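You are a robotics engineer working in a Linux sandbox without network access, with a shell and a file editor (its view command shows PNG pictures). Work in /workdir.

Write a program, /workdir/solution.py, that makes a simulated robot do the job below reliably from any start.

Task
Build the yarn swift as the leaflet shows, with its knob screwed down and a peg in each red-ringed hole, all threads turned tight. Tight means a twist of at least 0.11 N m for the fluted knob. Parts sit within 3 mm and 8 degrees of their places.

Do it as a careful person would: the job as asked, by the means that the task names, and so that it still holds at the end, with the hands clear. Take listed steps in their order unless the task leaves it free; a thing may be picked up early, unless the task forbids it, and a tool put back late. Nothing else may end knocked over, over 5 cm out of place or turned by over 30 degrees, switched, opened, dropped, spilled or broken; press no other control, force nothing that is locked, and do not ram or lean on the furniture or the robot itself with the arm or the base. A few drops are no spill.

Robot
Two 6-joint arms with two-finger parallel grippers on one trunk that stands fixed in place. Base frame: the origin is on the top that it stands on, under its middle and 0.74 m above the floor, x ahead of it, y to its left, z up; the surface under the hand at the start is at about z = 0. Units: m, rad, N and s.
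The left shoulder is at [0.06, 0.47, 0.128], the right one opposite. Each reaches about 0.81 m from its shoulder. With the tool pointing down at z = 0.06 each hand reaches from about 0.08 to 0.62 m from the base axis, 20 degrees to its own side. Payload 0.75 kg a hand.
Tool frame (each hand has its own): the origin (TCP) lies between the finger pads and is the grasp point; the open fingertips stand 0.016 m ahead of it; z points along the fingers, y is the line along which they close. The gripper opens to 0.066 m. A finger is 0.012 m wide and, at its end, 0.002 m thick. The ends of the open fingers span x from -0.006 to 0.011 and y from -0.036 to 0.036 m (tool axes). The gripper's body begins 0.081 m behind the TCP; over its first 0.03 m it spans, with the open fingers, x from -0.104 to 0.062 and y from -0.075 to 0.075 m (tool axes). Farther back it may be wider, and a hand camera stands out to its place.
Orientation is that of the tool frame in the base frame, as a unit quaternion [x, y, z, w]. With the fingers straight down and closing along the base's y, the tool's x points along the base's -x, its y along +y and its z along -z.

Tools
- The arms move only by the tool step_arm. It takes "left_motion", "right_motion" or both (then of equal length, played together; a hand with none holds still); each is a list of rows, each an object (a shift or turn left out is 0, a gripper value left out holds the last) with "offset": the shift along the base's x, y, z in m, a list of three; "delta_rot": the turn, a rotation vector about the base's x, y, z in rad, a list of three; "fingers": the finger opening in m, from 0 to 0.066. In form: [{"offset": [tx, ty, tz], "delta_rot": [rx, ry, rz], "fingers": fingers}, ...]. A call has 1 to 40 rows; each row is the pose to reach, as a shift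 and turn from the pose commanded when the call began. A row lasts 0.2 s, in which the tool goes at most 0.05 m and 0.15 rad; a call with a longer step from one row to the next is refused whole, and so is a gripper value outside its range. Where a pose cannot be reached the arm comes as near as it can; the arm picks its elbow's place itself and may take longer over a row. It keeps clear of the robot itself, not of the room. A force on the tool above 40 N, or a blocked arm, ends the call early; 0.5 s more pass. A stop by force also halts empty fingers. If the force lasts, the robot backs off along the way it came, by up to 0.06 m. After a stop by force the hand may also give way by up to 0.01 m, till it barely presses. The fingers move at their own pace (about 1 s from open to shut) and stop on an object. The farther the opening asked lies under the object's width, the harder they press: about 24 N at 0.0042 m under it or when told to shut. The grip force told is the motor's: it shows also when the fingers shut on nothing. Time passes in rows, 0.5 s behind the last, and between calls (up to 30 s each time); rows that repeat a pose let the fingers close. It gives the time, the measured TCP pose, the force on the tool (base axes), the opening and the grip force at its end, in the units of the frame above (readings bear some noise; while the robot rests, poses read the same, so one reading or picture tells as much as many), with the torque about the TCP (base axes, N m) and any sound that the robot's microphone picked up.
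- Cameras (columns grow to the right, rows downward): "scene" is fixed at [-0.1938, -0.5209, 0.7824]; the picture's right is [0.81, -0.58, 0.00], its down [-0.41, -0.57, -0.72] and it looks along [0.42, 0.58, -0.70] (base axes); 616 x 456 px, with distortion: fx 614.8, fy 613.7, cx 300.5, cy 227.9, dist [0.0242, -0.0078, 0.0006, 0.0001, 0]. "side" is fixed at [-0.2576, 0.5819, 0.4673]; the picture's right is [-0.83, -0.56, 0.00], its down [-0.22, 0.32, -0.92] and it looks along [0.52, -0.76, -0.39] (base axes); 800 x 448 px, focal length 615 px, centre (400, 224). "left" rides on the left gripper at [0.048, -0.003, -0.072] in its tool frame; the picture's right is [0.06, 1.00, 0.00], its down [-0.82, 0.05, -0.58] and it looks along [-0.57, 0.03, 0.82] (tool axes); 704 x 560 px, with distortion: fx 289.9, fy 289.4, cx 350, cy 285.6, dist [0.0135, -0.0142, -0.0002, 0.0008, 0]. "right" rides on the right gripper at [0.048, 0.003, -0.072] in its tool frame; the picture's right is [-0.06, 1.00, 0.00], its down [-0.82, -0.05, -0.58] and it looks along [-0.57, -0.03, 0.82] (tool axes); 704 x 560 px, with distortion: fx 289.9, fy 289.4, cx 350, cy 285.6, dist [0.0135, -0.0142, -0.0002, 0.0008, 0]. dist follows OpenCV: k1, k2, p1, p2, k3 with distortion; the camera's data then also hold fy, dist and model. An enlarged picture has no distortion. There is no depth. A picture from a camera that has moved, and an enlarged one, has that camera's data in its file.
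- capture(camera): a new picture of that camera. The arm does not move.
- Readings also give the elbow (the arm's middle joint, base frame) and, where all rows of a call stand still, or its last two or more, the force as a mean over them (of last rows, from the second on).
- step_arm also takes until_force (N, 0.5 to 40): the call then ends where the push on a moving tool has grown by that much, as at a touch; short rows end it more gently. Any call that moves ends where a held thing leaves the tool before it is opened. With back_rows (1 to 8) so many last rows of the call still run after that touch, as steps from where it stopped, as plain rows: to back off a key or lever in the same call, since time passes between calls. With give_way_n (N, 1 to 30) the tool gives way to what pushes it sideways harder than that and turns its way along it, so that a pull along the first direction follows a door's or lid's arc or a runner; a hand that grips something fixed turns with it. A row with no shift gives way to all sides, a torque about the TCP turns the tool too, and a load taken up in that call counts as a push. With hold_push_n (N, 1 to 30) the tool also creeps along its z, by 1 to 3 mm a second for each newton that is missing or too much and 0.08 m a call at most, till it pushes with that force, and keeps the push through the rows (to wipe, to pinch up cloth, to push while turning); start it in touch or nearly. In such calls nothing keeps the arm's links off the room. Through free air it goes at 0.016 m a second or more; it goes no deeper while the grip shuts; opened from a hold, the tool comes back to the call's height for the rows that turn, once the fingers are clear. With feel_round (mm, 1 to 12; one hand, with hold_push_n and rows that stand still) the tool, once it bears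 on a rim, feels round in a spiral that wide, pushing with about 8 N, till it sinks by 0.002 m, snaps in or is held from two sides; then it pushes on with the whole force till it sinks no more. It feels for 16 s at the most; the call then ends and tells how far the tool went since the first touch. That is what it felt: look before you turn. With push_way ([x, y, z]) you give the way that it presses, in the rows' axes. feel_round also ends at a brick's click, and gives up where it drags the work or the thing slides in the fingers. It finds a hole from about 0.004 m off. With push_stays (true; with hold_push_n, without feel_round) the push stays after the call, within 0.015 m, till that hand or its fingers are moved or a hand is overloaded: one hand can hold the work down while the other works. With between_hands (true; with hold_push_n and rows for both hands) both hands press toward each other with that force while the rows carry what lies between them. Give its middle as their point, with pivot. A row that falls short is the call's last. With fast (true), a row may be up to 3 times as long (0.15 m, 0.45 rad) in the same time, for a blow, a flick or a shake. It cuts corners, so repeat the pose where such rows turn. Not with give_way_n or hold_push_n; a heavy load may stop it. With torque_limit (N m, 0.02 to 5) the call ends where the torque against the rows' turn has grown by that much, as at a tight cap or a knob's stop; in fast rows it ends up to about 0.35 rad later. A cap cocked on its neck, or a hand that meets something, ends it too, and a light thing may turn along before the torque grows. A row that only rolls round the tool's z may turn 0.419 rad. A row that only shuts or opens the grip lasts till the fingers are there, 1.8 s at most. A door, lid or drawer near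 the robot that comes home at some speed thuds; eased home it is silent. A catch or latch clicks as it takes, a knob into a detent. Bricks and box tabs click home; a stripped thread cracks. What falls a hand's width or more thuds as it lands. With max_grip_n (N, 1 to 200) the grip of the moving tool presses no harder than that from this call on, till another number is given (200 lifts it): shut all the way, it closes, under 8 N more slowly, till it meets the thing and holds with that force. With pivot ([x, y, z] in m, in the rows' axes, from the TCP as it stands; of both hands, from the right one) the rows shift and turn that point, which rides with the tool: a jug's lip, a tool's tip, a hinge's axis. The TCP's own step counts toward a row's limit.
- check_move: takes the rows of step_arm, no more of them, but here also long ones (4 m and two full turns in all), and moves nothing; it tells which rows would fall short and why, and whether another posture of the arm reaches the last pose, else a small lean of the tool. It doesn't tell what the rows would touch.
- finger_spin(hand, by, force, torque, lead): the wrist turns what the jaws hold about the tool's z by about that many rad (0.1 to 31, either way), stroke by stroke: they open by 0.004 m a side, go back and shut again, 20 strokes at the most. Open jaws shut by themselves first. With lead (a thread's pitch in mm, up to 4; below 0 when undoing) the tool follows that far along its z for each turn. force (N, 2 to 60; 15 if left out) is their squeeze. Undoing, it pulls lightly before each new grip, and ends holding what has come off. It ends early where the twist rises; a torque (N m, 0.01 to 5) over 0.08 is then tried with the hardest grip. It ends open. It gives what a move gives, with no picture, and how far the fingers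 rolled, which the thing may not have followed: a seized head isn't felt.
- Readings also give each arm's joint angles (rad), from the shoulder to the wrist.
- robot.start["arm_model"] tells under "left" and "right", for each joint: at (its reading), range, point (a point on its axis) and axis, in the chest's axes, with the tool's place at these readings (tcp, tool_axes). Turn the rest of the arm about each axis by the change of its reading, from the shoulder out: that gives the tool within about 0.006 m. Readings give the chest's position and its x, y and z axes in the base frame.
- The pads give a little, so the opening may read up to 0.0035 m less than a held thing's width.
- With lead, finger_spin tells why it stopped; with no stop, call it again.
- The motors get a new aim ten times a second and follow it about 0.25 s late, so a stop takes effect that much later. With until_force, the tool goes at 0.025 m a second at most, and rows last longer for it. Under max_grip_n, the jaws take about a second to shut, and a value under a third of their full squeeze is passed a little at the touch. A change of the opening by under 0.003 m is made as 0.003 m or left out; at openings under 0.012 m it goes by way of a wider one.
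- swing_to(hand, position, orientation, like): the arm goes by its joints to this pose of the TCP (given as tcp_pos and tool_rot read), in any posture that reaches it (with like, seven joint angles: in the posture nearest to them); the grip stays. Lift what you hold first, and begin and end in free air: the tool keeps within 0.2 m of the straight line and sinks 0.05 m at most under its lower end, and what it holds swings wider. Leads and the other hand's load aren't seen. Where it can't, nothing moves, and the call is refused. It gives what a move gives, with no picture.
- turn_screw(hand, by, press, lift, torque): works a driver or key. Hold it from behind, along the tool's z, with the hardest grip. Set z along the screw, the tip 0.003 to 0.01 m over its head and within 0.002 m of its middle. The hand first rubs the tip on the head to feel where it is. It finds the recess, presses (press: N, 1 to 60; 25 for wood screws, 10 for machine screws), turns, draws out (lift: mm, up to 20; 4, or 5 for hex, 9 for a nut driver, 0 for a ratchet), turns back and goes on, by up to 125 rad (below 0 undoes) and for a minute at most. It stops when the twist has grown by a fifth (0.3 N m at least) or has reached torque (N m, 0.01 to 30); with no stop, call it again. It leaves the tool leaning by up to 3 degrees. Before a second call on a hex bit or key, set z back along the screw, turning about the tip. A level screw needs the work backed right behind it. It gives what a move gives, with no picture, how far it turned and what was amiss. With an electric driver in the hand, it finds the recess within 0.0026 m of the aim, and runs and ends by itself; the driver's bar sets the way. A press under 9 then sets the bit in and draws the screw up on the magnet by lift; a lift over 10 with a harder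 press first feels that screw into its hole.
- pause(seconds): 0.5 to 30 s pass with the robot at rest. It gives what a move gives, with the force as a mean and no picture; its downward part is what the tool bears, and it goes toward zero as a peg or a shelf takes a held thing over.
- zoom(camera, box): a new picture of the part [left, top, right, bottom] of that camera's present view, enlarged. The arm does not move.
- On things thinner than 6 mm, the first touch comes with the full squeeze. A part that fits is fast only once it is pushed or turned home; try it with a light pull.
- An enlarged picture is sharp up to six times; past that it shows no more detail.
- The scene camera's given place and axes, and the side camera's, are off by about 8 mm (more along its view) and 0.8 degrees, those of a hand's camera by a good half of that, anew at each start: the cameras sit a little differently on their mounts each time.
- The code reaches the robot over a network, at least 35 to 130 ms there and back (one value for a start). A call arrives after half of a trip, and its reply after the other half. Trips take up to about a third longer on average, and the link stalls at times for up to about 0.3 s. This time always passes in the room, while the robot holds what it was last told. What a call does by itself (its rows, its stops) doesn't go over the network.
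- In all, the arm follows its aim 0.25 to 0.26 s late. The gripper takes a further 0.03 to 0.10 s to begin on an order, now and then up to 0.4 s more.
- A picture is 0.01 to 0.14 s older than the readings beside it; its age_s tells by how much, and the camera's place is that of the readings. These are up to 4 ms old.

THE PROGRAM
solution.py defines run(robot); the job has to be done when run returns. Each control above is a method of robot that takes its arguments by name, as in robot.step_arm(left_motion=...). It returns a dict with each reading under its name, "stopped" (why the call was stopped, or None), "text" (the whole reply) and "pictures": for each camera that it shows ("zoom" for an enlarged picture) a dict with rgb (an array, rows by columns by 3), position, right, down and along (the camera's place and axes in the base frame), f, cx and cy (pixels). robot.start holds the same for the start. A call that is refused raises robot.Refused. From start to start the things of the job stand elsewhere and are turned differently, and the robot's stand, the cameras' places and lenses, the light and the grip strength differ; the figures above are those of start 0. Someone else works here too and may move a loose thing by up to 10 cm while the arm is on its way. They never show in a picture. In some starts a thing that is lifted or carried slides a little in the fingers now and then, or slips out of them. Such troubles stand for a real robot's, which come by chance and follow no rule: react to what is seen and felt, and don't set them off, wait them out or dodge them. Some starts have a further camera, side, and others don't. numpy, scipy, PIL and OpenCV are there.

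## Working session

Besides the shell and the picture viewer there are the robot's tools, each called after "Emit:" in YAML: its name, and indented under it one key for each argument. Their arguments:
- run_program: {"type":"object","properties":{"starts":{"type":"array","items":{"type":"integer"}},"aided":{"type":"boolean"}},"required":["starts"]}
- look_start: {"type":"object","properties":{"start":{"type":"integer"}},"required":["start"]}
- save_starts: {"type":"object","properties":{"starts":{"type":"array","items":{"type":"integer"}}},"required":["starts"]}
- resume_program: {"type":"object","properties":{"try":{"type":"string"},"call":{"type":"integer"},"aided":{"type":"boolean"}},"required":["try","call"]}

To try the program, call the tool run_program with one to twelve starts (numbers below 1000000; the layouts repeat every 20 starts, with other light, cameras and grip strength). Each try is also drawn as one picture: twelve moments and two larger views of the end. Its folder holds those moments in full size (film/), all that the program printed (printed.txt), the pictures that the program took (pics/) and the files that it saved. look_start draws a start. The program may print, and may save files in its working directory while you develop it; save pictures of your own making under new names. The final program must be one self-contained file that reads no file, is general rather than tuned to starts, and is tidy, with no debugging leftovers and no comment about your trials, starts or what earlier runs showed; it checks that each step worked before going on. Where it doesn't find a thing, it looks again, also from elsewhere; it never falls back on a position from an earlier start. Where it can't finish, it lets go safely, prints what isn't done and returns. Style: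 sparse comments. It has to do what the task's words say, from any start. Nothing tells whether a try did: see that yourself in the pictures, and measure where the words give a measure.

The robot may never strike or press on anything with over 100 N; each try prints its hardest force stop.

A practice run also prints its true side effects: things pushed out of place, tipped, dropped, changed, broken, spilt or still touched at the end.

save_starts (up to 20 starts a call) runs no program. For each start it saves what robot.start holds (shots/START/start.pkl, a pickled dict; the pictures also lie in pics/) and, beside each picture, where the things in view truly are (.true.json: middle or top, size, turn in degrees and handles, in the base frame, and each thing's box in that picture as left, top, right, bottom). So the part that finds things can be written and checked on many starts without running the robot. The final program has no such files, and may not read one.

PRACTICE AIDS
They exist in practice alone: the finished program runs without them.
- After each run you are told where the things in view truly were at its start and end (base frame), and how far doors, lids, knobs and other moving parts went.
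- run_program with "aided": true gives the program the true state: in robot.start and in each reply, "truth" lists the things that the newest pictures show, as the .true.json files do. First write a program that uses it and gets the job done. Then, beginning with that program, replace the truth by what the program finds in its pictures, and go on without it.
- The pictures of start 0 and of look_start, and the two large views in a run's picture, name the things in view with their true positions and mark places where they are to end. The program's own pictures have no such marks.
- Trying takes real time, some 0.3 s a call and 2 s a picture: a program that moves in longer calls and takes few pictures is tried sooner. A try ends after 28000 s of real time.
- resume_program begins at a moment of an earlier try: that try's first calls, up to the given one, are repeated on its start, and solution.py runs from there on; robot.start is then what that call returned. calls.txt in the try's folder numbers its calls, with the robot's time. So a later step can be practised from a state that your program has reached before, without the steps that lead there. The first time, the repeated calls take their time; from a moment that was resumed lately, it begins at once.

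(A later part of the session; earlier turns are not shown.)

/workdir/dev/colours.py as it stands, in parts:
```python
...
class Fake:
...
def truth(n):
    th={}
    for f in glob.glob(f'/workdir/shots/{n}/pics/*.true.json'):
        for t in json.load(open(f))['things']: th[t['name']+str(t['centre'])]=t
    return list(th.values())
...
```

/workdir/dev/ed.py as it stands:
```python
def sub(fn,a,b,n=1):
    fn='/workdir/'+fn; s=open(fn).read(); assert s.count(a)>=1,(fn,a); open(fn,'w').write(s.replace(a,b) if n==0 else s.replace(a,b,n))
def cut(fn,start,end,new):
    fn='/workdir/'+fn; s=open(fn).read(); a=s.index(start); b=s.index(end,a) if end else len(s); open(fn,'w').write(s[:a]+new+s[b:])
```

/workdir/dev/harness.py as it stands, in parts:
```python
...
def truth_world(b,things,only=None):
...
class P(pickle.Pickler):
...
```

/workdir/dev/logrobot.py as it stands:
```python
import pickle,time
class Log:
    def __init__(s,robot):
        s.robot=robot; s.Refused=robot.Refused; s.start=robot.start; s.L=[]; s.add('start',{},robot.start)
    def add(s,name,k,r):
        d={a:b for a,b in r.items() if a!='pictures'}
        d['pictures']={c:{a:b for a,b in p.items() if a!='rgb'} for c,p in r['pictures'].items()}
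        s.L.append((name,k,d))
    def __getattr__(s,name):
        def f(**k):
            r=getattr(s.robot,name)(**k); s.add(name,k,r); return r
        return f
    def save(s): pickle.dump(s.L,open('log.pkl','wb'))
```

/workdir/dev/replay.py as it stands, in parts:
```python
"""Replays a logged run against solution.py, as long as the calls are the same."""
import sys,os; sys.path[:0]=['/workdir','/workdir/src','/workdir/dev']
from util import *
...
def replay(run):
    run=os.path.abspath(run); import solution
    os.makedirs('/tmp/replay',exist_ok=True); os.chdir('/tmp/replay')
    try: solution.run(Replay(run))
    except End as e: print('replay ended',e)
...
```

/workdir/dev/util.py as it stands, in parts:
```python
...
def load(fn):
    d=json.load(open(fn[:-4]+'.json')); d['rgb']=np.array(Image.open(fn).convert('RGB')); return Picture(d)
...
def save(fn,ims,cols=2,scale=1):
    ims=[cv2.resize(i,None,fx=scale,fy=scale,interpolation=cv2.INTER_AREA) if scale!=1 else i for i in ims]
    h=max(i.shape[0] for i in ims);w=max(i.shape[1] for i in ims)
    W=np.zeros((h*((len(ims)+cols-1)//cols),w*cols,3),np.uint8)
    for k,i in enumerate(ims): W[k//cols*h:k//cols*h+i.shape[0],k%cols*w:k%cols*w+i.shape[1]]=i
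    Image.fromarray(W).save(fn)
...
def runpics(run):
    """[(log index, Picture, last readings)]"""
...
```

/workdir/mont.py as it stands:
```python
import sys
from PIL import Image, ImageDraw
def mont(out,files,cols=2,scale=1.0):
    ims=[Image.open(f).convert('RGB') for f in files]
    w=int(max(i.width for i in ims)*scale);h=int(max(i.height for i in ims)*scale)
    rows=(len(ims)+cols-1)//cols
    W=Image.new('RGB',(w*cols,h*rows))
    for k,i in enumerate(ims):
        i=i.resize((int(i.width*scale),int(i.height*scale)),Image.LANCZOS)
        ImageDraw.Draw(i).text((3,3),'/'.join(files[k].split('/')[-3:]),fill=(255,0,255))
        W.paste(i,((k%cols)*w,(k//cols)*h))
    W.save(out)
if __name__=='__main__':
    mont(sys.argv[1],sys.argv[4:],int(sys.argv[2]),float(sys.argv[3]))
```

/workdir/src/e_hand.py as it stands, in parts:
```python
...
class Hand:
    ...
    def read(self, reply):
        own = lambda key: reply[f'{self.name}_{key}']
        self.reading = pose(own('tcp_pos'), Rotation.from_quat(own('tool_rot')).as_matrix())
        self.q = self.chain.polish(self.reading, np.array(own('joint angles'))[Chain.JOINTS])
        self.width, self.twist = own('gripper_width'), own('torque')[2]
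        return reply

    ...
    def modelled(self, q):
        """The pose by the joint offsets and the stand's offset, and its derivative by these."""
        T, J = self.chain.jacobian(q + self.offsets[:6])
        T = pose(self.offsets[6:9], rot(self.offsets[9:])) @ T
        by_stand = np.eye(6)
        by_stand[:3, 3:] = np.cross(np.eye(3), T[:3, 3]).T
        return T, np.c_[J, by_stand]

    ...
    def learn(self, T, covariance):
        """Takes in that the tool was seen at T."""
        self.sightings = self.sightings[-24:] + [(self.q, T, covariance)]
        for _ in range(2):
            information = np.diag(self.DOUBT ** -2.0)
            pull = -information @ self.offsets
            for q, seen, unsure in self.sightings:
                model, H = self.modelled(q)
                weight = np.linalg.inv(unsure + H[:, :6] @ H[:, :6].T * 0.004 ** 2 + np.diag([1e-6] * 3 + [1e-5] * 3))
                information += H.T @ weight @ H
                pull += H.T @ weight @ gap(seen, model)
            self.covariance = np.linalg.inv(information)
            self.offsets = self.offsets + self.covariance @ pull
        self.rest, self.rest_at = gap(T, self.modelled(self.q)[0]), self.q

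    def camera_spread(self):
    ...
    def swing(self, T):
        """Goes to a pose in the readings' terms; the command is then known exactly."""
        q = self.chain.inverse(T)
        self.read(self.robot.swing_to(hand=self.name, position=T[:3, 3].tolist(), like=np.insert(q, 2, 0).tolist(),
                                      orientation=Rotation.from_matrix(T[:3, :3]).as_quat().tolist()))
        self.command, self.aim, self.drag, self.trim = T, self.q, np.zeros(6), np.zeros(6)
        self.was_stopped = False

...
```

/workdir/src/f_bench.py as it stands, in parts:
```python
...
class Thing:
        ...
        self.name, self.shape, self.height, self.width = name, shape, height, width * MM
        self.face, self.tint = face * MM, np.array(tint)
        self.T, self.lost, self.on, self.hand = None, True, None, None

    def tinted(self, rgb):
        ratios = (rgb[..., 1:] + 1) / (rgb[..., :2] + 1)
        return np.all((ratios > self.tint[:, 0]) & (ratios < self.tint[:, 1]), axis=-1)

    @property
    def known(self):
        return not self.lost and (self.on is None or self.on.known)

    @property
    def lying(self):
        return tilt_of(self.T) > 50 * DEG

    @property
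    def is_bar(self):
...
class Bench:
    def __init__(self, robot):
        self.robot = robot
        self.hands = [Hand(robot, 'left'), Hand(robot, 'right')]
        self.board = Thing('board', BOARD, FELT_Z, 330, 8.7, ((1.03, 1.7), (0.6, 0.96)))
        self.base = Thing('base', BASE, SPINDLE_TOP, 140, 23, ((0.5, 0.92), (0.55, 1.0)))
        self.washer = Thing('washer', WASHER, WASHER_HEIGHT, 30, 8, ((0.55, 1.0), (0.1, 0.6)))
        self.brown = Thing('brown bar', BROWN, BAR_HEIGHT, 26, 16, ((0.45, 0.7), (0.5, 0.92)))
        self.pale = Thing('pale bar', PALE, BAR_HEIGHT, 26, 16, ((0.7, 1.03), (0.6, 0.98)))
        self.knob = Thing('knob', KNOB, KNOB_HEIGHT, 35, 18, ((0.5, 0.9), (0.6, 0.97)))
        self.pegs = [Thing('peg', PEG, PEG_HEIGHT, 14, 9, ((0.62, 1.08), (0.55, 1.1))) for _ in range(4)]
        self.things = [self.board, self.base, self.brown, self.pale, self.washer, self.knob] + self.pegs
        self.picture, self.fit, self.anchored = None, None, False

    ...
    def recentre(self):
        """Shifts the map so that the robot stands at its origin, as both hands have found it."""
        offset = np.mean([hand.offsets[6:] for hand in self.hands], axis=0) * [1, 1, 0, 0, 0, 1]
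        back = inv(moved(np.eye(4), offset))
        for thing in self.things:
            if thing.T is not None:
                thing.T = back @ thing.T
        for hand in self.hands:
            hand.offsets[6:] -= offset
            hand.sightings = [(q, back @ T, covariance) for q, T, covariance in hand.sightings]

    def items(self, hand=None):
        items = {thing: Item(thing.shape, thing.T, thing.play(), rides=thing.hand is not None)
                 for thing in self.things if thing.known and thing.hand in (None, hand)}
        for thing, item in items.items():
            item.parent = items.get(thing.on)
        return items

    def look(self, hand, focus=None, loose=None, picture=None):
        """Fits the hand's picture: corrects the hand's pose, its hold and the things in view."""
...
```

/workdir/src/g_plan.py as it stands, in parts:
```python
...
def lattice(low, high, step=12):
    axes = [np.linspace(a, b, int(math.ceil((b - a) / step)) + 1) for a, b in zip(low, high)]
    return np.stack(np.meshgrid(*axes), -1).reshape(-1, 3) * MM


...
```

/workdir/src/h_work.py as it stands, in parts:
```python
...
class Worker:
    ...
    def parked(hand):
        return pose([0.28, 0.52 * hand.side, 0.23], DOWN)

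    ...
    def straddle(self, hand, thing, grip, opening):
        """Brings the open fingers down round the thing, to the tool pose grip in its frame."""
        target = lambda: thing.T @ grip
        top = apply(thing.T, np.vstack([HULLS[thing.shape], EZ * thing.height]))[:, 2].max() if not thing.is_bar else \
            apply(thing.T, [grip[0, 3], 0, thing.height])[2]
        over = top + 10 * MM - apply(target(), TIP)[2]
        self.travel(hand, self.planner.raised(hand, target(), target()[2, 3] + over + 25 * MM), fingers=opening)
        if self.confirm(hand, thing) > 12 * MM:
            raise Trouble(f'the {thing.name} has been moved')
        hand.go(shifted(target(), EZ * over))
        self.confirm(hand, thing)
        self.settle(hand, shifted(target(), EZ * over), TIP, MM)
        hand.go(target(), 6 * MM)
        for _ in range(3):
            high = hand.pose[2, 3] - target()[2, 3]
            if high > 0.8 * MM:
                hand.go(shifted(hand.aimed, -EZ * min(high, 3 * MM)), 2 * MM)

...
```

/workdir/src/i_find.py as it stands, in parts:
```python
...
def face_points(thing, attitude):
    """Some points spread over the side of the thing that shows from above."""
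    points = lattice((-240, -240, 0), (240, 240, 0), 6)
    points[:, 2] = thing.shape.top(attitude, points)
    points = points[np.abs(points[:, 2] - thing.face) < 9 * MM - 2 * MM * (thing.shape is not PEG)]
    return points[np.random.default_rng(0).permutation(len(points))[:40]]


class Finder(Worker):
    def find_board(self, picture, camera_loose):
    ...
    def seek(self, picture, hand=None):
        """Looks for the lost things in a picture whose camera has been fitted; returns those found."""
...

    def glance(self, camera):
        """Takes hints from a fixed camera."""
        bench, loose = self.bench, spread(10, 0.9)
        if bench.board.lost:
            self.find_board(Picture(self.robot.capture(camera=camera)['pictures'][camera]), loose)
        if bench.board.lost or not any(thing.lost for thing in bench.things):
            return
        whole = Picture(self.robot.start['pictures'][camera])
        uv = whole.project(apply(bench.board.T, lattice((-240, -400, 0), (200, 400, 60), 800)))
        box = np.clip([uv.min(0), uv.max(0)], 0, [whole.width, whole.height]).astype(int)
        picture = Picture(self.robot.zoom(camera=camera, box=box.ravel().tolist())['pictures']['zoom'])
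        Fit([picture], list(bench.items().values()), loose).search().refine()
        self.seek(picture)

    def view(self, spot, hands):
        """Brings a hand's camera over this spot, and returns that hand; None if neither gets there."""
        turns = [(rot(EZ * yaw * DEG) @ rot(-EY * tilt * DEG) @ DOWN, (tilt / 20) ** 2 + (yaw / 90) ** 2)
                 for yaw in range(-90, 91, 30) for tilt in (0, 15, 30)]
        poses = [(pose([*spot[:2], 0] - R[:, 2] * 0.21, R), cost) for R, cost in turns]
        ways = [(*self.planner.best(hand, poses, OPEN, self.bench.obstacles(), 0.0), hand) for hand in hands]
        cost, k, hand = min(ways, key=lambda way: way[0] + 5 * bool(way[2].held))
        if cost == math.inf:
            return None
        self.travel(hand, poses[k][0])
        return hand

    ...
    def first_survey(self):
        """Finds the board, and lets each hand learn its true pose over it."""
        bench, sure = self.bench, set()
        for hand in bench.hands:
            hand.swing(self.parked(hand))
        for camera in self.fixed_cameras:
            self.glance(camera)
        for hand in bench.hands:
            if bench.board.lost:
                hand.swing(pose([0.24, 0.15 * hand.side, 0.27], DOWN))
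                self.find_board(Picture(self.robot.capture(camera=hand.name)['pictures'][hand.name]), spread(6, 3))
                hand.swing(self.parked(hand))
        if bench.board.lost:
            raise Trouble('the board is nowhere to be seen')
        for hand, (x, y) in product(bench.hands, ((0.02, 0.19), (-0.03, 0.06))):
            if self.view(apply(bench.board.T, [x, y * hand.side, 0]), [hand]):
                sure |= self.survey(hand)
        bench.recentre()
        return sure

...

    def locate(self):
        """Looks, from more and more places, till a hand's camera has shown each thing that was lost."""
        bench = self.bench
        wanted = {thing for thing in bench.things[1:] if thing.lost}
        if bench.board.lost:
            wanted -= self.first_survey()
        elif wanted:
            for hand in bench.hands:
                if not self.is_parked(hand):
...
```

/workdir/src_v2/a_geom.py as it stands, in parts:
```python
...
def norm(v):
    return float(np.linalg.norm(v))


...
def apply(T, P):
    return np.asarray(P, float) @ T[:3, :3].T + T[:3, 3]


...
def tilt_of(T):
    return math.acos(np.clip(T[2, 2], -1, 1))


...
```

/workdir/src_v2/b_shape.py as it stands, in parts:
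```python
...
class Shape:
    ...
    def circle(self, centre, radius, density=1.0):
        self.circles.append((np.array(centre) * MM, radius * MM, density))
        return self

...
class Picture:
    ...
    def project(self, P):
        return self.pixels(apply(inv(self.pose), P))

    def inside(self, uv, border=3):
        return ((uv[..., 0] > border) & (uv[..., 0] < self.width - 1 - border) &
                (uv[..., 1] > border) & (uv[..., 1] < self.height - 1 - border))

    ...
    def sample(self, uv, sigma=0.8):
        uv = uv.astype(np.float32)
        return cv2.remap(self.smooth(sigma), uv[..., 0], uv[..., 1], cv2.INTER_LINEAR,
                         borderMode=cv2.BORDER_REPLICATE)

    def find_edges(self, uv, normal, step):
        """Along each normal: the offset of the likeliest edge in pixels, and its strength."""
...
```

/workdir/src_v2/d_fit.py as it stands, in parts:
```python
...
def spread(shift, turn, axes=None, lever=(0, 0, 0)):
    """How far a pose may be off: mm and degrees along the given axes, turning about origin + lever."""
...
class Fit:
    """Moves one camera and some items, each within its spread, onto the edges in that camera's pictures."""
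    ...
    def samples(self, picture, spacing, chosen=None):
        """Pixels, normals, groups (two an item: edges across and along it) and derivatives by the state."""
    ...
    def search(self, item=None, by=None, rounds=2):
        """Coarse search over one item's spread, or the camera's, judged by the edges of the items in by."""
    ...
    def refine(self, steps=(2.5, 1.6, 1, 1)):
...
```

Emit:
run_program:
  starts: [42,44,49,52,59,50]
  aided: true

```text
start 42: the program ran to its end; ended at 36 s after 15 calls; force stops 0; side effects: none; picture: runs/027_start42/film.png
truly, at the start (base frame, m): swift base middle [0.35, 0.0, 0.044], turned -90.0 degrees; thick bearing washer middle [0.345, 0.183, 0.013], turned -17.0 degrees; brown swift arm middle [0.235, 0.0, 0.017], turned -90.0 degrees; pale swift arm middle [0.475, 0.0, 0.017], turned -90.0 degrees; skein peg middle [0.395, -0.23, 0.063], turned -90.0 degrees; skein peg middle [0.395, 0.23, 0.063], turned -90.0 degrees; skein peg middle [0.305, -0.23, 0.063], turned -90.0 degrees; skein peg middle [0.305, 0.23, 0.063], turned -90.0 degrees; fluted knob middle [0.39, -0.108, 0.02], turned -112.0 degrees; green felt board middle [0.36, 0.0, 0.013], turned -90.0 degrees; swift leaflet middle [0.63, 0.0, 0.133], turned -90.0 degrees
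truly, at the end (base frame, m): swift base middle [0.35, 0.0, 0.044], turned -90.0 degrees; thick bearing washer middle [0.345, 0.183, 0.013], turned -17.0 degrees; brown swift arm middle [0.235, 0.0, 0.017], turned -90.0 degrees; pale swift arm middle [0.475, 0.0, 0.017], turned -90.0 degrees; skein peg middle [0.395, -0.23, 0.063], turned -90.0 degrees; skein peg middle [0.395, 0.23, 0.063], turned -90.0 degrees; skein peg middle [0.305, -0.23, 0.063], turned -90.0 degrees; skein peg middle [0.305, 0.23, 0.063], turned -90.0 degrees; fluted knob middle [0.39, -0.108, 0.02], turned -112.0 degrees; green felt board middle [0.36, 0.0, 0.013], turned -90.0 degrees; swift leaflet middle [0.63, 0.0, 0.133], turned -90.0 degrees
{bas F0.89 [346, 7, 9]} {pal F0.93 [472, 4, 6]} {was F0.81 [340, 190, 9]} {kno F0.70 [387, -101, 9]} {bro F0.92 [231, 7, 9]}
board [-2.7  0.1  0.1] [('bas', 0, 0, 0), ('bro', 0, 1, 0), ('pal', 1, 1, 0), ('was', 0, 0, 0), ('kno', 1, 0, 0)]
left: 9 calls 16

start 44: the program ran to its end; ended at 47 s after 19 calls; force stops 0; side effects: none; picture: runs/027_start44/film.png
truly, at the start (base frame, m): swift base middle [0.325, 0.074, 0.044], turned -88.0 degrees; thick bearing washer middle [0.255, 0.188, 0.013], turned 165.0 degrees; brown swift arm middle [0.236, -0.251, 0.008], turned 175.0 degrees; pale swift arm middle [0.242, -0.056, 0.017], turned -3.0 degrees; skein peg middle [0.292, -0.171, 0.063], turned -90.0 degrees; skein peg middle [0.291, 0.289, 0.063], turned -90.0 degrees; skein peg middle [0.202, -0.172, 0.063], turned -90.0 degrees; skein peg middle [0.201, 0.288, 0.063], turned -90.0 degrees; fluted knob middle [0.244, -0.132, 0.02], turned 98.0 degrees; green felt board middle [0.257, 0.059, 0.013],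 turned -90.0 degrees; swift leaflet middle [0.53, 0.05, 0.133], turned -90.0 degrees
truly, at the end (base frame, m): swift base middle [0.325, 0.074, 0.044], turned -88.0 degrees; thick bearing washer middle [0.255, 0.188, 0.013], turned 165.0 degrees; brown swift arm middle [0.236, -0.251, 0.008], turned 175.0 degrees; pale swift arm middle [0.242, -0.056, 0.017], turned -3.0 degrees; skein peg middle [0.292, -0.171, 0.063], turned -90.0 degrees; skein peg middle [0.291, 0.289, 0.063], turned -90.0 degrees; skein peg middle [0.202, -0.172, 0.063], turned -90.0 degrees; skein peg middle [0.201, 0.288, 0.063], turned -90.0 degrees; fluted knob middle [0.244, -0.132, 0.02], turned 98.0 degrees; green felt board middle [0.257, 0.059, 0.013], turned -90.0 degrees; swift leaflet middle [0.53, 0.05, 0.133], turned -90.0 degrees
{bas F0.83 [327, 87, 9]} {bro F0.88 [237, -238, 0]} {pal F0.85 [244, -43, 8]} {kno F0.39 [72, -225, 15]} {was F0.81 [258, 200, 9]} {kno F0.67 [246, -120, 9]}
board [1.3 3.1 0.2] [('bas', 1, 0, 0), ('bro', 1, 1, 0), ('pal', 0, 1, 0), ('was', 0, 0, 0), ('kno', 1, 0, 0)]
left: 9 calls 20

start 49: the program ran to its end; ended at 38 s after 15 calls; force stops 0; side effects: none; picture: runs/027_start49/film.png
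truly, at the start (base frame, m): swift base middle [0.35, 0.05, 0.044], turned -90.0 degrees; thick bearing washer middle [0.41, 0.155, 0.013], turned -175.0 degrees; brown swift arm middle [0.204, -0.019, 0.017], turned 93.0 degrees; pale swift arm middle [0.475, 0.05, 0.017], turned -90.0 degrees; skein peg middle [0.395, -0.18, 0.063], turned -90.0 degrees; skein peg middle [0.395, 0.28, 0.063], turned -90.0 degrees; skein peg middle [0.305, -0.18, 0.063], turned -90.0 degrees; skein peg middle [0.305, 0.28, 0.063], turned -90.0 degrees; fluted knob middle [0.414, -0.079, 0.02], turned 161.0 degrees; green felt board middle [0.36, 0.05, 0.013], turned -90.0 degrees; swift leaflet middle [0.635, 0.058, 0.133], turned -90.0 degrees
truly, at the end (base frame, m): swift base middle [0.35, 0.05, 0.044], turned -90.0 degrees; thick bearing washer middle [0.41, 0.155, 0.013], turned -175.0 degrees; brown swift arm middle [0.204, -0.019, 0.017], turned 93.0 degrees; pale swift arm middle [0.475, 0.05, 0.017], turned -90.0 degrees; skein peg middle [0.395, -0.18, 0.063], turned -90.0 degrees; skein peg middle [0.395, 0.28, 0.063], turned -90.0 degrees; skein peg middle [0.305, -0.18, 0.063], turned -90.0 degrees; skein peg middle [0.305, 0.28, 0.063], turned -90.0 degrees; fluted knob middle [0.414, -0.079, 0.02], turned 161.0 degrees; green felt board middle [0.36, 0.05, 0.013], turned -90.0 degrees; swift leaflet middle [0.635, 0.058, 0.133], turned -90.0 degrees
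{bas F0.87 [343, 49, 9]} {bro F0.94 [193, -24, 12]} {pal F0.94 [461, 44, 13]} {kno F0.50 [383, -98, 9]} {pal l0.95 [468, 49, 8]} {was l0.78 [403, 154, 9]} {kno l0.57 [408, -79, 9]} {bro l0.84 [197, -21, 8]}
board [-3.6 -1.3  0.1] [('bas', 0, 0, 0), ('bro', 1, 1, 0), ('pal', 0, 1, 0), ('was', 1, 0, 0), ('kno', 1, 0, 0)]
left: 9 calls 16

start 52: the program ran to its end; ended at 41 s after 17 calls; force stops 0; side effects: none; picture: runs/027_start52/film.png
truly, at the start (base frame, m): swift base middle [0.367, 0.08, 0.044], turned 90.0 degrees; thick bearing washer middle [0.465, 0.276, 0.013], turned 17.0 degrees; brown swift arm middle [0.18, 0.181, 0.016], turned -69.0 degrees; pale swift arm middle [0.469, 0.052, 0.017], turned -89.0 degrees; skein peg middle [0.393, -0.179, 0.063], turned -89.0 degrees; skein peg middle [0.384, 0.281, 0.063], turned -89.0 degrees; skein peg middle [0.303, -0.181, 0.063], turned -89.0 degrees; skein peg middle [0.294, 0.279, 0.063], turned -89.0 degrees; fluted knob middle [0.411, -0.116, 0.02], turned 8.0 degrees; green felt board middle [0.354, 0.05, 0.013], turned -89.0 degrees; swift leaflet middle [0.63, 0.05, 0.133], turned -90.0 degrees
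truly, at the end (base frame, m): swift base middle [0.367, 0.08, 0.044], turned 90.0 degrees; thick bearing washer middle [0.465, 0.276, 0.013], turned 17.0 degrees; brown swift arm middle [0.18, 0.181, 0.016], turned -69.0 degrees; pale swift arm middle [0.469, 0.052, 0.017], turned -89.0 degrees; skein peg middle [0.393, -0.179, 0.063], turned -89.0 degrees; skein peg middle [0.384, 0.281, 0.063], turned -89.0 degrees; skein peg middle [0.303, -0.181, 0.063], turned -89.0 degrees; skein peg middle [0.294, 0.279, 0.063], turned -89.0 degrees; fluted knob middle [0.411, -0.116, 0.02], turned 8.0 degrees; green felt board middle [0.354, 0.05, 0.013], turned -89.0 degrees; swift leaflet middle [0.63, 0.05, 0.133], turned -90.0 degrees
{bas l0.67 [357, 67, 9]} {pal l0.94 [455, 28, 9]} {was l0.77 [477, 251, 9]} {bro l0.81 [183, 187, 8]} {kno l0.56 [357, 71, 43]}
board [  3.3 -18.3  -4.4] [('bas', 1, 0, 0), ('bro', 1, 7, 7), ('pal', 0, 0, 0), ('was', 1, 0, 0), ('kno', 208, 22, 0)]
left: 9 calls 18

start 59: the program ran to its end; ended at 41 s after 17 calls; force stops 0; side effects: none; picture: runs/027_start59/film.png
truly, at the start (base frame, m): swift base middle [0.3, 0.0, 0.044], turned -90.0 degrees; thick bearing washer middle [0.422, 0.224, 0.013], turned 161.0 degrees; brown swift arm middle [0.15, -0.1, 0.017], turned -79.0 degrees; pale swift arm middle [0.425, 0.0, 0.017], turned -90.0 degrees; skein peg middle [0.345, -0.23, 0.063], turned -90.0 degrees; skein peg middle [0.345, 0.23, 0.063], turned -90.0 degrees; skein peg middle [0.255, -0.23, 0.063], turned -90.0 degrees; skein peg middle [0.255, 0.23, 0.063], turned -90.0 degrees; fluted knob middle [0.448, -0.223, 0.02], turned -91.0 degrees; green felt board middle [0.31, 0.0, 0.013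], turned -90.0 degrees; swift leaflet middle [0.582, -0.047, 0.133], turned -90.0 degrees
truly, at the end (base frame, m): swift base middle [0.3, 0.0, 0.044], turned -90.0 degrees; thick bearing washer middle [0.422, 0.224, 0.013], turned 161.0 degrees; brown swift arm middle [0.15, -0.1, 0.017], turned -79.0 degrees; pale swift arm middle [0.425, 0.0, 0.017], turned -90.0 degrees; skein peg middle [0.345, -0.23, 0.063], turned -90.0 degrees; skein peg middle [0.345, 0.23, 0.063], turned -90.0 degrees; skein peg middle [0.255, -0.23, 0.063], turned -90.0 degrees; skein peg middle [0.255, 0.23, 0.063], turned -90.0 degrees; fluted knob middle [0.448, -0.223, 0.02], turned -91.0 degrees; green felt board middle [0.31, 0.0, 0.013], turned -90.0 degrees; swift leaflet middle [0.582, -0.047, 0.133], turned -90.0 degrees
{bas F0.88 [309, -7, 9]} {bro F0.88 [159, -111, 7]} {pal F0.91 [433, -8, 6]} {was F0.74 [429, 219, 9]} {kno F0.45 [170, -93, 17]} {kno F0.52 [460, -228, 9]} {bro r0.78 [150, -103, 9]}
board [-1.  -1.3  0.5] [('bas', 0, 0, 0), ('bro', 0, 0, 0), ('pal', 1, 0, 0), ('was', 0, 0, 0), ('kno', 1, 0, 0)]
left: 9 calls 18

start 50: the program ran to its end; ended at 36 s after 15 calls; force stops 0; side effects: none; picture: runs/027_start50/film.png
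truly, at the start (base frame, m): swift base middle [0.3, -0.05, 0.044], turned -90.0 degrees; thick bearing washer middle [0.351, 0.05, 0.013], turned 85.0 degrees; brown swift arm middle [0.132, -0.043, 0.014], turned -84.0 degrees; pale swift arm middle [0.425, -0.05, 0.017], turned -90.0 degrees; skein peg middle [0.345, -0.28, 0.063], turned -90.0 degrees; skein peg middle [0.345, 0.18, 0.063], turned -90.0 degrees; skein peg middle [0.255, -0.28, 0.063], turned -90.0 degrees; skein peg middle [0.255, 0.18, 0.063], turned -90.0 degrees; fluted knob middle [0.316, -0.172, 0.02], turned -80.0 degrees; door lever middle [0.722, 0.661, 0.281], turned to -0.0 degrees (shut 0.0, open 40.0); green felt board middle [0.31, -0.05, 0.013], turned -90.0 degrees; swift leaflet middle [0.58, -0.05, 0.133], turned -90.0 degrees
truly, at the end (base frame, m): swift base middle [0.3, -0.05, 0.044], turned -90.0 degrees; thick bearing washer middle [0.351, 0.05, 0.013], turned 85.0 degrees; brown swift arm middle [0.132, -0.043, 0.014], turned -84.0 degrees; pale swift arm middle [0.425, -0.05, 0.017], turned -90.0 degrees; skein peg middle [0.345, -0.28, 0.063], turned -90.0 degrees; skein peg middle [0.345, 0.18, 0.063], turned -90.0 degrees; skein peg middle [0.255, -0.28, 0.063], turned -90.0 degrees; skein peg middle [0.255, 0.18, 0.063], turned -90.0 degrees; fluted knob middle [0.316, -0.172, 0.02], turned -80.0 degrees; green felt board middle [0.31, -0.05, 0.013], turned -90.0 degrees; swift leaflet middle [0.58, -0.05, 0.133], turned -90.0 degrees
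truly, parts that move: door lever turns from 0 (shut) to 40 (open) degrees: -0 at the start, -0 to -0 on the way, -0 at the end
{bas F0.89 [300, -42, 9]} {bro F0.89 [131, -35, 8]} {pal F0.91 [425, -42, 9]} {kno F0.68 [316, -164, 9]} {was F0.74 [350, 59, 9]} {bro r0.83 [133, -36, 7]}
board [-0.3  0.2  0.2] [('bas', 0, 0, 0), ('bro', 1, 12, 12), ('pal', 0, 1, 0), ('was', 0, 0, 0), ('kno', 1, 0, 0)]
left: 9 calls 16
```

```bash
cd /workdir && ls runs/027_start52/pics; cat runs/027_start52/looks.txt runs/027_start59/looks.txt runs/027_start50/looks.txt; python mont.py /tmp/m.png 4 0.7 runs/027_start52/pics/00[3-9]*.png runs/027_start52/look00[1-4].jpg
```

```text
000_left.json
000_left.png
000_right.json
000_right.png
000_scene.json
000_scene.png
000_side.json
000_side.png
003_scene.json
003_scene.png
004_side.json
004_side.png
006_left.json
006_left.png
010_left.json
010_left.png
013_left.json
013_left.png
019_right.json
019_right.png
021_right.json
021_right.png
look1 @9 l d=17.3mm 0.5deg boa:0.86/104 peg:0.85/41 peg:0.77/56
look2 @11 l d=13.3mm 0.1deg boa:0.97/181 bas:0.85/275 pal:0.98/156 was:1.00/29 peg:0.82/45 peg:0.68/56
look3 @15 r d=33.5mm 9.6deg boa:0.91/94 bas:0.91/109 pal:0.88/78 peg:1.00/47 peg:0.80/58
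look4 @17 r d=3.6mm 0.8deg boa:1.00/127 bas:0.91/201 bro:0.96/151 pal:0.95/176 was:0.92/25 kno:0.46/47 peg:0.83/59
look1 @7 l d=8.3mm 3.5deg boa:0.88/101 bas:0.85/230 pal:0.98/137 was:0.94/34 peg:0.86/49 peg:0.69/52
look2 @9 l d=3.9mm 0.2deg boa:0.92/167 bas:0.88/256 bro:0.89/129 pal:0.91/157 was:0.97/30 kno:0.61/18 peg:0.67/57 peg:0.69/16
look3 @13 r d=13.5mm 2.4deg boa:0.86/94 bas:0.82/142 pal:0.87/141 kno:0.75/51 peg:0.85/54
look4 @15 r d=2.9mm 0.2deg boa:0.95/168 bas:0.83/271 pal:0.95/169 was:1.00/22 kno:0.64/41 peg:0.52/56
look5 @17 r d=1.8mm 0.2deg boa:0.89/176 bas:0.88/226 pal:0.89/138 was:0.92/24 peg:0.53/47 peg:0.76/58
look1 @7 l d=12.9mm 2.1deg boa:0.80/106 bas:0.85/193 pal:0.96/141 was:0.89/37 peg:0.84/50 peg:0.81/54
look2 @9 l d=0.7mm 0.2deg boa:0.97/162 bas:0.89/253 bro:0.87/117 pal:0.93/174 was:0.94/35 peg:0.84/25 peg:0.84/57
look3 @13 r d=12.2mm 1.6deg boa:0.85/104 bas:0.86/199 pal:1.00/180 was:0.96/27 kno:0.73/55 peg:0.82/44 peg:0.84/58
look4 @15 r d=1.3mm 0.2deg boa:0.97/175 bas:0.87/256 pal:0.96/168 was:0.95/21 kno:0.77/53 peg:0.79/57
```

View /tmp/m.png

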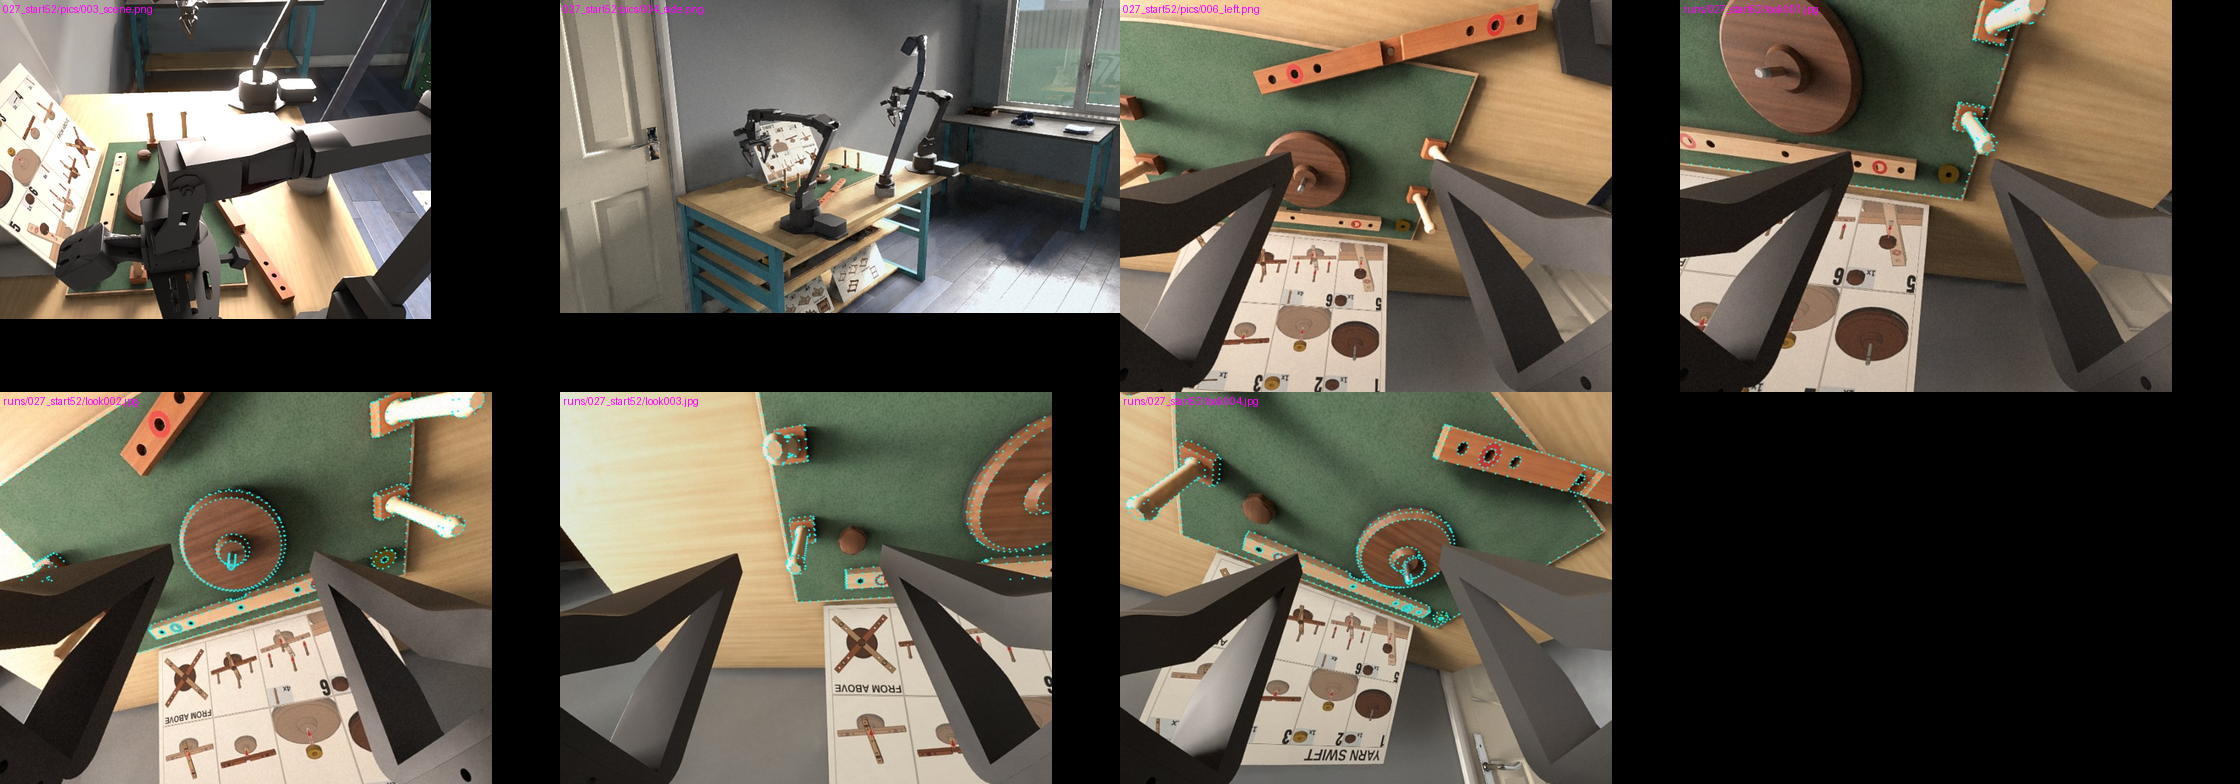

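```bash
cd /workdir/dev && cat > /tmp/dbg.py <<'EOF'
import sys; sys.path[:0]=['/workdir','/workdir/src','/workdir/dev']
from replay import *
import harness; from harness import *
old=Finder.coloured
def col(thing,item,fit):
    r=old(thing,item,fit)
    if thing.is_bar:
        pic=fit.pictures[0]; P=apply(item.T,face_points(thing,np.eye(4))); P=P[pic.inside(pic.project(P))]
        c=pic.sample(pic.project(P)[None])[0]; print(thing.name,r,len(P),np.median(c,0),(np.median(c[:,1:]/c[:,:2],0)*100).round())
    return r
Finder.coloured=staticmethod(col)
replay(sys.argv[1])
EOF
cd /workdir; for s in 59 50; do python /tmp/dbg.py runs/027_start$s | cut -c1-200; done
```

```text
brown bar True 40 [212.4 144.5 109.6] [68. 78.]
brown bar True 40 [212.5 144.2 109.7] [68. 78.]
brown bar False 40 [243.8 220.7 185.1] [91. 85.]
brown bar True 40 [212.4 144.2 109.4] [67. 78.]
pale bar True 40 [253.5 228.8 193.6] [91. 85.]
pale bar True 40 [253.5 228.8 194.6] [91. 85.]
pale bar True 37 [226.7 178.2 146.5] [91. 87.]
brown bar False 30 [202.6 142.3 113.8] [70. 81.]
pale bar True 40 [233.3 193.4 158.2] [84. 83.]
brown bar False 30 [202.6 142.3 113.6] [70. 81.]
brown bar False 30 [202.6 142.3 113.6] [70. 81.]
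pale bar True 35 [223.1 172.5 132. ] [78. 78.]
pale bar True 40 [205.4 160.9 122.6] [78. 78.]
pale bar True 40 [202.2 153.2 118.8] [78. 78.]
brown bar True 40 [158.8  95.6  62.2] [60. 68.]
brown bar True 40 [158.7  95.6  62.3] [60. 68.]
brown bar True 40 [158.7  95.5  62.2] [60. 68.]
{bas F0.88 [309, -7, 9]} {bro F0.88 [159, -111, 7]} {pal F0.91 [433, -8, 6]} {was F0.74 [429, 219, 9]} {kno F0.45 [170, -93, 17]} {kno F0.52 [460, -228, 9]} {bro r0.78 [150, -103, 9]}
board [-1.  -1.3  0.5] [('bas', 0, 0, 0), ('bro', 0, 0, 0), ('pal', 1, 0, 0), ('was', 0, 0, 0), ('kno', 1, 0, 0)]
left: 9 calls 18
brown bar True 40 [173.6 109.4  79. ] [63. 72.]
brown bar True 40 [173.7 109.4  79. ] [63. 72.]
brown bar True 40 [173.2 109.4  79.1] [63. 72.]
brown bar False 40 [227.8 177.7 131.6] [77. 76.]
pale bar True 40 [239.3 180.2 132.9] [76. 76.]
pale bar True 40 [239.4 180.2 132.7] [76. 76.]
pale bar True 40 [239.3 180.2 132.9] [76. 76.]
pale bar True 33 [233.4 198.1 158.1] [90. 84.]
brown bar False 19 [154.5 106.8  82.5] [70. 79.]
pale bar True 40 [196.5 162.9 125.4] [84. 79.]
brown bar False 19 [155.4 107.4  82.9] [70. 79.]
brown bar False 40 [189.5 160.  124. ] [84. 79.]
pale bar True 38 [212.4 160.4 124.5] [81. 77.]
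brown bar False 38 [196.1 157.1 121. ] [80. 77.]
pale bar True 40 [202.  157.9 119.2] [80. 77.]
brown bar True 17 [130.8  77.6  49.5] [59. 62.]
{bas F0.89 [300, -42, 9]} {bro F0.89 [131, -35, 8]} {pal F0.91 [425, -42, 9]} {kno F0.68 [316, -164, 9]} {was F0.74 [350, 59, 9]} {bro r0.83 [133, -36, 7]}
board [-0.3  0.2  0.2] [('bas', 0, 0, 0), ('bro', 1, 12, 12), ('pal', 0, 1, 0), ('was', 0, 0, 0), ('kno', 1, 0, 0)]
left: 9 calls 16
```

```bash
cd /workdir/dev && python - <<'EOF'
from ed import *
sub('src/f_bench.py',"((0.45, 0.7), (0.5, 0.92))","((0.45, 0.745), (0.5, 0.92))")
f='src/e_hand.py'
sub(f,'''        self.sightings = self.sightings[-24:] + [(self.q, T, covariance)]
        for _ in range(2):''','''        self.sightings = self.sightings[-24:] + [(self.q, T, covariance)]
        self.refit()

    def refit(self):
        for _ in range(2):''')
sub(f,"        self.rest, self.rest_at = gap(T, self.modelled(self.q)[0]), self.q\n","""        for q, seen, _ in self.sightings[-1:]:
            self.rest, self.rest_at = gap(seen, self.modelled(q)[0]), q
""")
sub('src/f_bench.py',"for q, T, covariance in hand.sightings]\n","for q, T, covariance in hand.sightings]\n            hand.refit()\n")
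f='src/i_find.py'
cut(f,"    def glance(self, camera):","    def view(",'''    def glance(self):
        """Takes hints from the fixed cameras."""
        bench, loose = self.bench, spread(10, 0.9)
        for camera, data in self.robot.start['pictures'].items():
            if camera in ('left', 'right') or not any(thing.lost for thing in bench.things):
                continue
            if bench.board.lost:
                self.find_board(Picture(self.robot.capture(camera=camera)['pictures'][camera]), loose)
            if bench.board.known:
                whole = Picture(data)
                uv = whole.project(apply(bench.board.T, lattice((-240, -400, 0), (200, 400, 60), 800)))
                box = np.clip([uv.min(0), uv.max(0)], 0, [whole.width, whole.height]).astype(int)
                picture = Picture(self.robot.zoom(camera=camera, box=box.ravel().tolist())['pictures']['zoom'])
                Fit([picture], list(bench.items().values()), loose).search().refine()
                self.seek(picture)

''')
sub(f,'''        for hand in bench.hands:
            hand.swing(self.parked(hand))
        for camera in self.fixed_cameras:
            self.glance(camera)
''','''        self.glance()
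        for hand in bench.hands:
            hand.swing(self.parked(hand))
        self.glance()
''')
sub(f,'''                for camera in self.fixed_cameras:
                    self.glance(camera)
''','''                self.glance()
''')
cut(f,"    @property\n    def fixed_cameras","    def locate(","")
sub(f,"        bench.recentre()\n","        for _ in range(3):\n            bench.recentre()\n")
EOF
cat > fp.py <<'EOF'
"""True and false merits in hand pictures."""
from colours import *
M={}
def nt(s,kind,*a):
    if kind=='seek': M[a[0]]=a[1:3]
Worker.note=nt
import copy
R={'knob':([],[]),'washer':([],[]),'peg':([],[])}
def test(F,h,pic,tag):
    b=F.bench; items=b.look(h,picture=pic)
    if not b.anchored: return
    for t in (b.knob,b.washer,b.pegs[0]):
        T=t.T; seen=items[t].shown
        if t.shape is not PEG:
            t.lost=True; F.seek(pic,h); m,Q=M[t]
            if seen>25: R[t.name][0].append((round(m,2) if Q is not None and norm(gap(Q,T)[:3])<0.008 else 0,tag,seen))
            t.T=T; t.lost=False; t.on=None
        x=copy.copy(t); x.lost=True; b.things.append(x); F.seek(pic,h); b.things.pop(); m,Q=M[x]
        if Q is not None and (t.shape is not PEG or tilt_of(Q)>1): R[t.name][1].append((round(m,2),tag,(Q[:3,3]*1e3).round().astype(int).tolist()))
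for run in sorted(glob.glob('/workdir/runs/02[57]_start*')):
    n=int(run.split('start')[1]); L=pickle.load(open(run+'/log.pkl','rb')); r=Fake(n%20); st=L[0][2]
    for c,p in st['pictures'].items(): p['rgb']=np.array(Image.open(f'{run}/pics/000_{c}.png').convert('RGB'))
    r.start=st; F=Finder(r); truth_world(F.bench,truth(n%20)); k=0
    for i,fn,kw,last in runpics(run):
        cam=fn[:-4].split('_')[-1]
        if cam in('left','right') and k<5:
            h=F.bench.hands[cam=='right']; h.read(last); test(F,h,load(fn),'%d/%s'%(n,os.path.basename(fn)[:5])); k+=1
for k,(t,f) in R.items(): print(k,'true',len(t),sorted(t)[:12],np.median([x[0] for x in t]) if t else '','\n  false',sorted(f)[::-1][:10])
EOF
time python fp.py
```

```text
knob true 31 [(np.float64(0.43), '44/016_r', 53), (np.float64(0.53), '59/019_r', 41), (np.float64(0.56), '21/016_r', 51), (np.float64(0.56), '21/018_r', 49), (np.float64(0.56), '23/016_r', 51), (np.float64(0.56), '42/017_r', 53), (np.float64(0.57), '49/008_l', 29), (np.float64(0.58), '23/007_l', 30), (np.float64(0.58), '27/016_r', 47), (np.float64(0.6), '21/007_l', 32), (np.float64(0.6), '24/016_r', 54), (np.float64(0.6), '27/007_l', 35)] 0.63 
  false [(np.float64(0.63), '27/018_r', [397, -72, 29]), (np.float64(0.6), '49/011_l', [347, 49, 38]), (np.float64(0.6), '23/018_r', [371, -105, 29]), (np.float64(0.57), '20/024_l', [276, -115, 9]), (np.float64(0.56), '27/016_r', [403, -80, 24]), (np.float64(0.56), '20/016_r', [281, -160, 29]), (np.float64(0.55), '49/017_r', [412, -80, 29]), (np.float64(0.55), '23/016_r', [374, -117, 29]), (np.float64(0.54), '52/019_r', [407, -114, 29]), (np.float64(0.53), '27/007_l', [403, -59, 21])]
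washer true 36 [(np.float64(0.71), '52/006_l', 27), (np.float64(0.73), '44/010_l', 38), (np.float64(0.73), '50/008_l', 37), (np.float64(0.74), '44/016_r', 26), (np.float64(0.74), '44/023_l', 34), (np.float64(0.74), '50/016_r', 27), (np.float64(0.75), '52/013_l', 28), (np.float64(0.76), '20/010_l', 39), (np.float64(0.76), '24/010_l', 38), (np.float64(0.76), '27/007_l', 39), (np.float64(0.76), '59/009_l', 34), (np.float64(0.76), '59/011_l', 30)] 0.78 
  false [(np.float64(0.78), '20/008_l', [245, 108, 17]), (np.float64(0.74), '44/023_l', [253, 191, 17]), (np.float64(0.73), '44/008_l', [255, 190, 17]), (np.float64(0.71), '52/010_l', [464, 274, 17]), (np.float64(0.71), '21/007_l', [365, 237, 17]), (np.float64(0.66), '24/010_l', [253, 186, 17]), (np.float64(0.64), '24/007_l', [255, 191, 17]), (np.float64(0.63), '44/010_l', [255, 186, 17]), (np.float64(0.61), '49/008_l', [410, 158, 17]), (np.float64(0.61), '42/009_l', [345, 183, 17])]
peg true 0 []  
  false [(np.float64(0.66), '24/018_r', [421, 137, 14]), (np.float64(0.65), '44/018_r', [422, 139, 14]), (np.float64(0.62), '24/010_l', [304, -39, 28]), (np.float64(0.59), '52/010_l', [518, 225, 13]), (np.float64(0.59), '49/019_r', [503, 214, 13]), (np.float64(0.58), '27/016_r', [524, 191, 14]), (np.float64(0.58), '24/007_l', [423, 157, 13]), (np.float64(0.54), '50/008_l', [477, 157, 14]), (np.float64(0.54), '20/016_r', [423, 3, 15]), (np.float64(0.53), '49/017_r', [527, -49, 14])]
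real	1m37.731s
user	2m47.555s
sys	0m1.218s
```

```bash
cd /workdir/dev && cat > /tmp/k.py <<'EOF'
import sys; sys.path[:0]=['/workdir/dev']
from colours import *
ims=[]
for run in sorted(glob.glob('/workdir/runs/02[57]_start*')):
    n=int(run.split('start')[1]); L=pickle.load(open(run+'/log.pkl','rb')); r=Fake(n%20); st=L[0][2]
    for c,p in st['pictures'].items(): p['rgb']=np.array(Image.open(f'{run}/pics/000_{c}.png').convert('RGB'))
    r.start=st; F=Finder(r); b=F.bench; truth_world(b,truth(n%20)); k=0
    for i,fn,kw,last in runpics(run):
        cam=fn[:-4].split('_')[-1]
        if cam in('left','right') and k<5:
            h=b.hands[cam=='right']; h.read(last); pic=load(fn); it=b.look(h,picture=pic)[b.knob]; k+=1
            if it.shown>40:
                uv,nn,g,J=b.fit.samples(pic,5,[it]); off,s=pic.find_edges(uv,nn,1); c=uv.mean(0).astype(int)-35; c=np.clip(c,0,None); S=4
                im=cv2.resize(pic.rgb[c[1]:c[1]+70,c[0]:c[0]+70],None,fx=S,fy=S,interpolation=cv2.INTER_CUBIC)
                for u,o,ss in zip(uv,off,s): cv2.circle(im,tuple(((u-c+0.5)*S).astype(int).tolist()),2,(0,255,255) if ss>0.4 and abs(o)<1.2 else (255,0,0),-1)
                cv2.putText(im,'%.2f'%it.support,(2,14),0,0.5,(255,255,255)); ims.append(im)
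save('/tmp/m.png',ims[:18],6)
EOF
python /tmp/k.py
```

```text
(no output)
```

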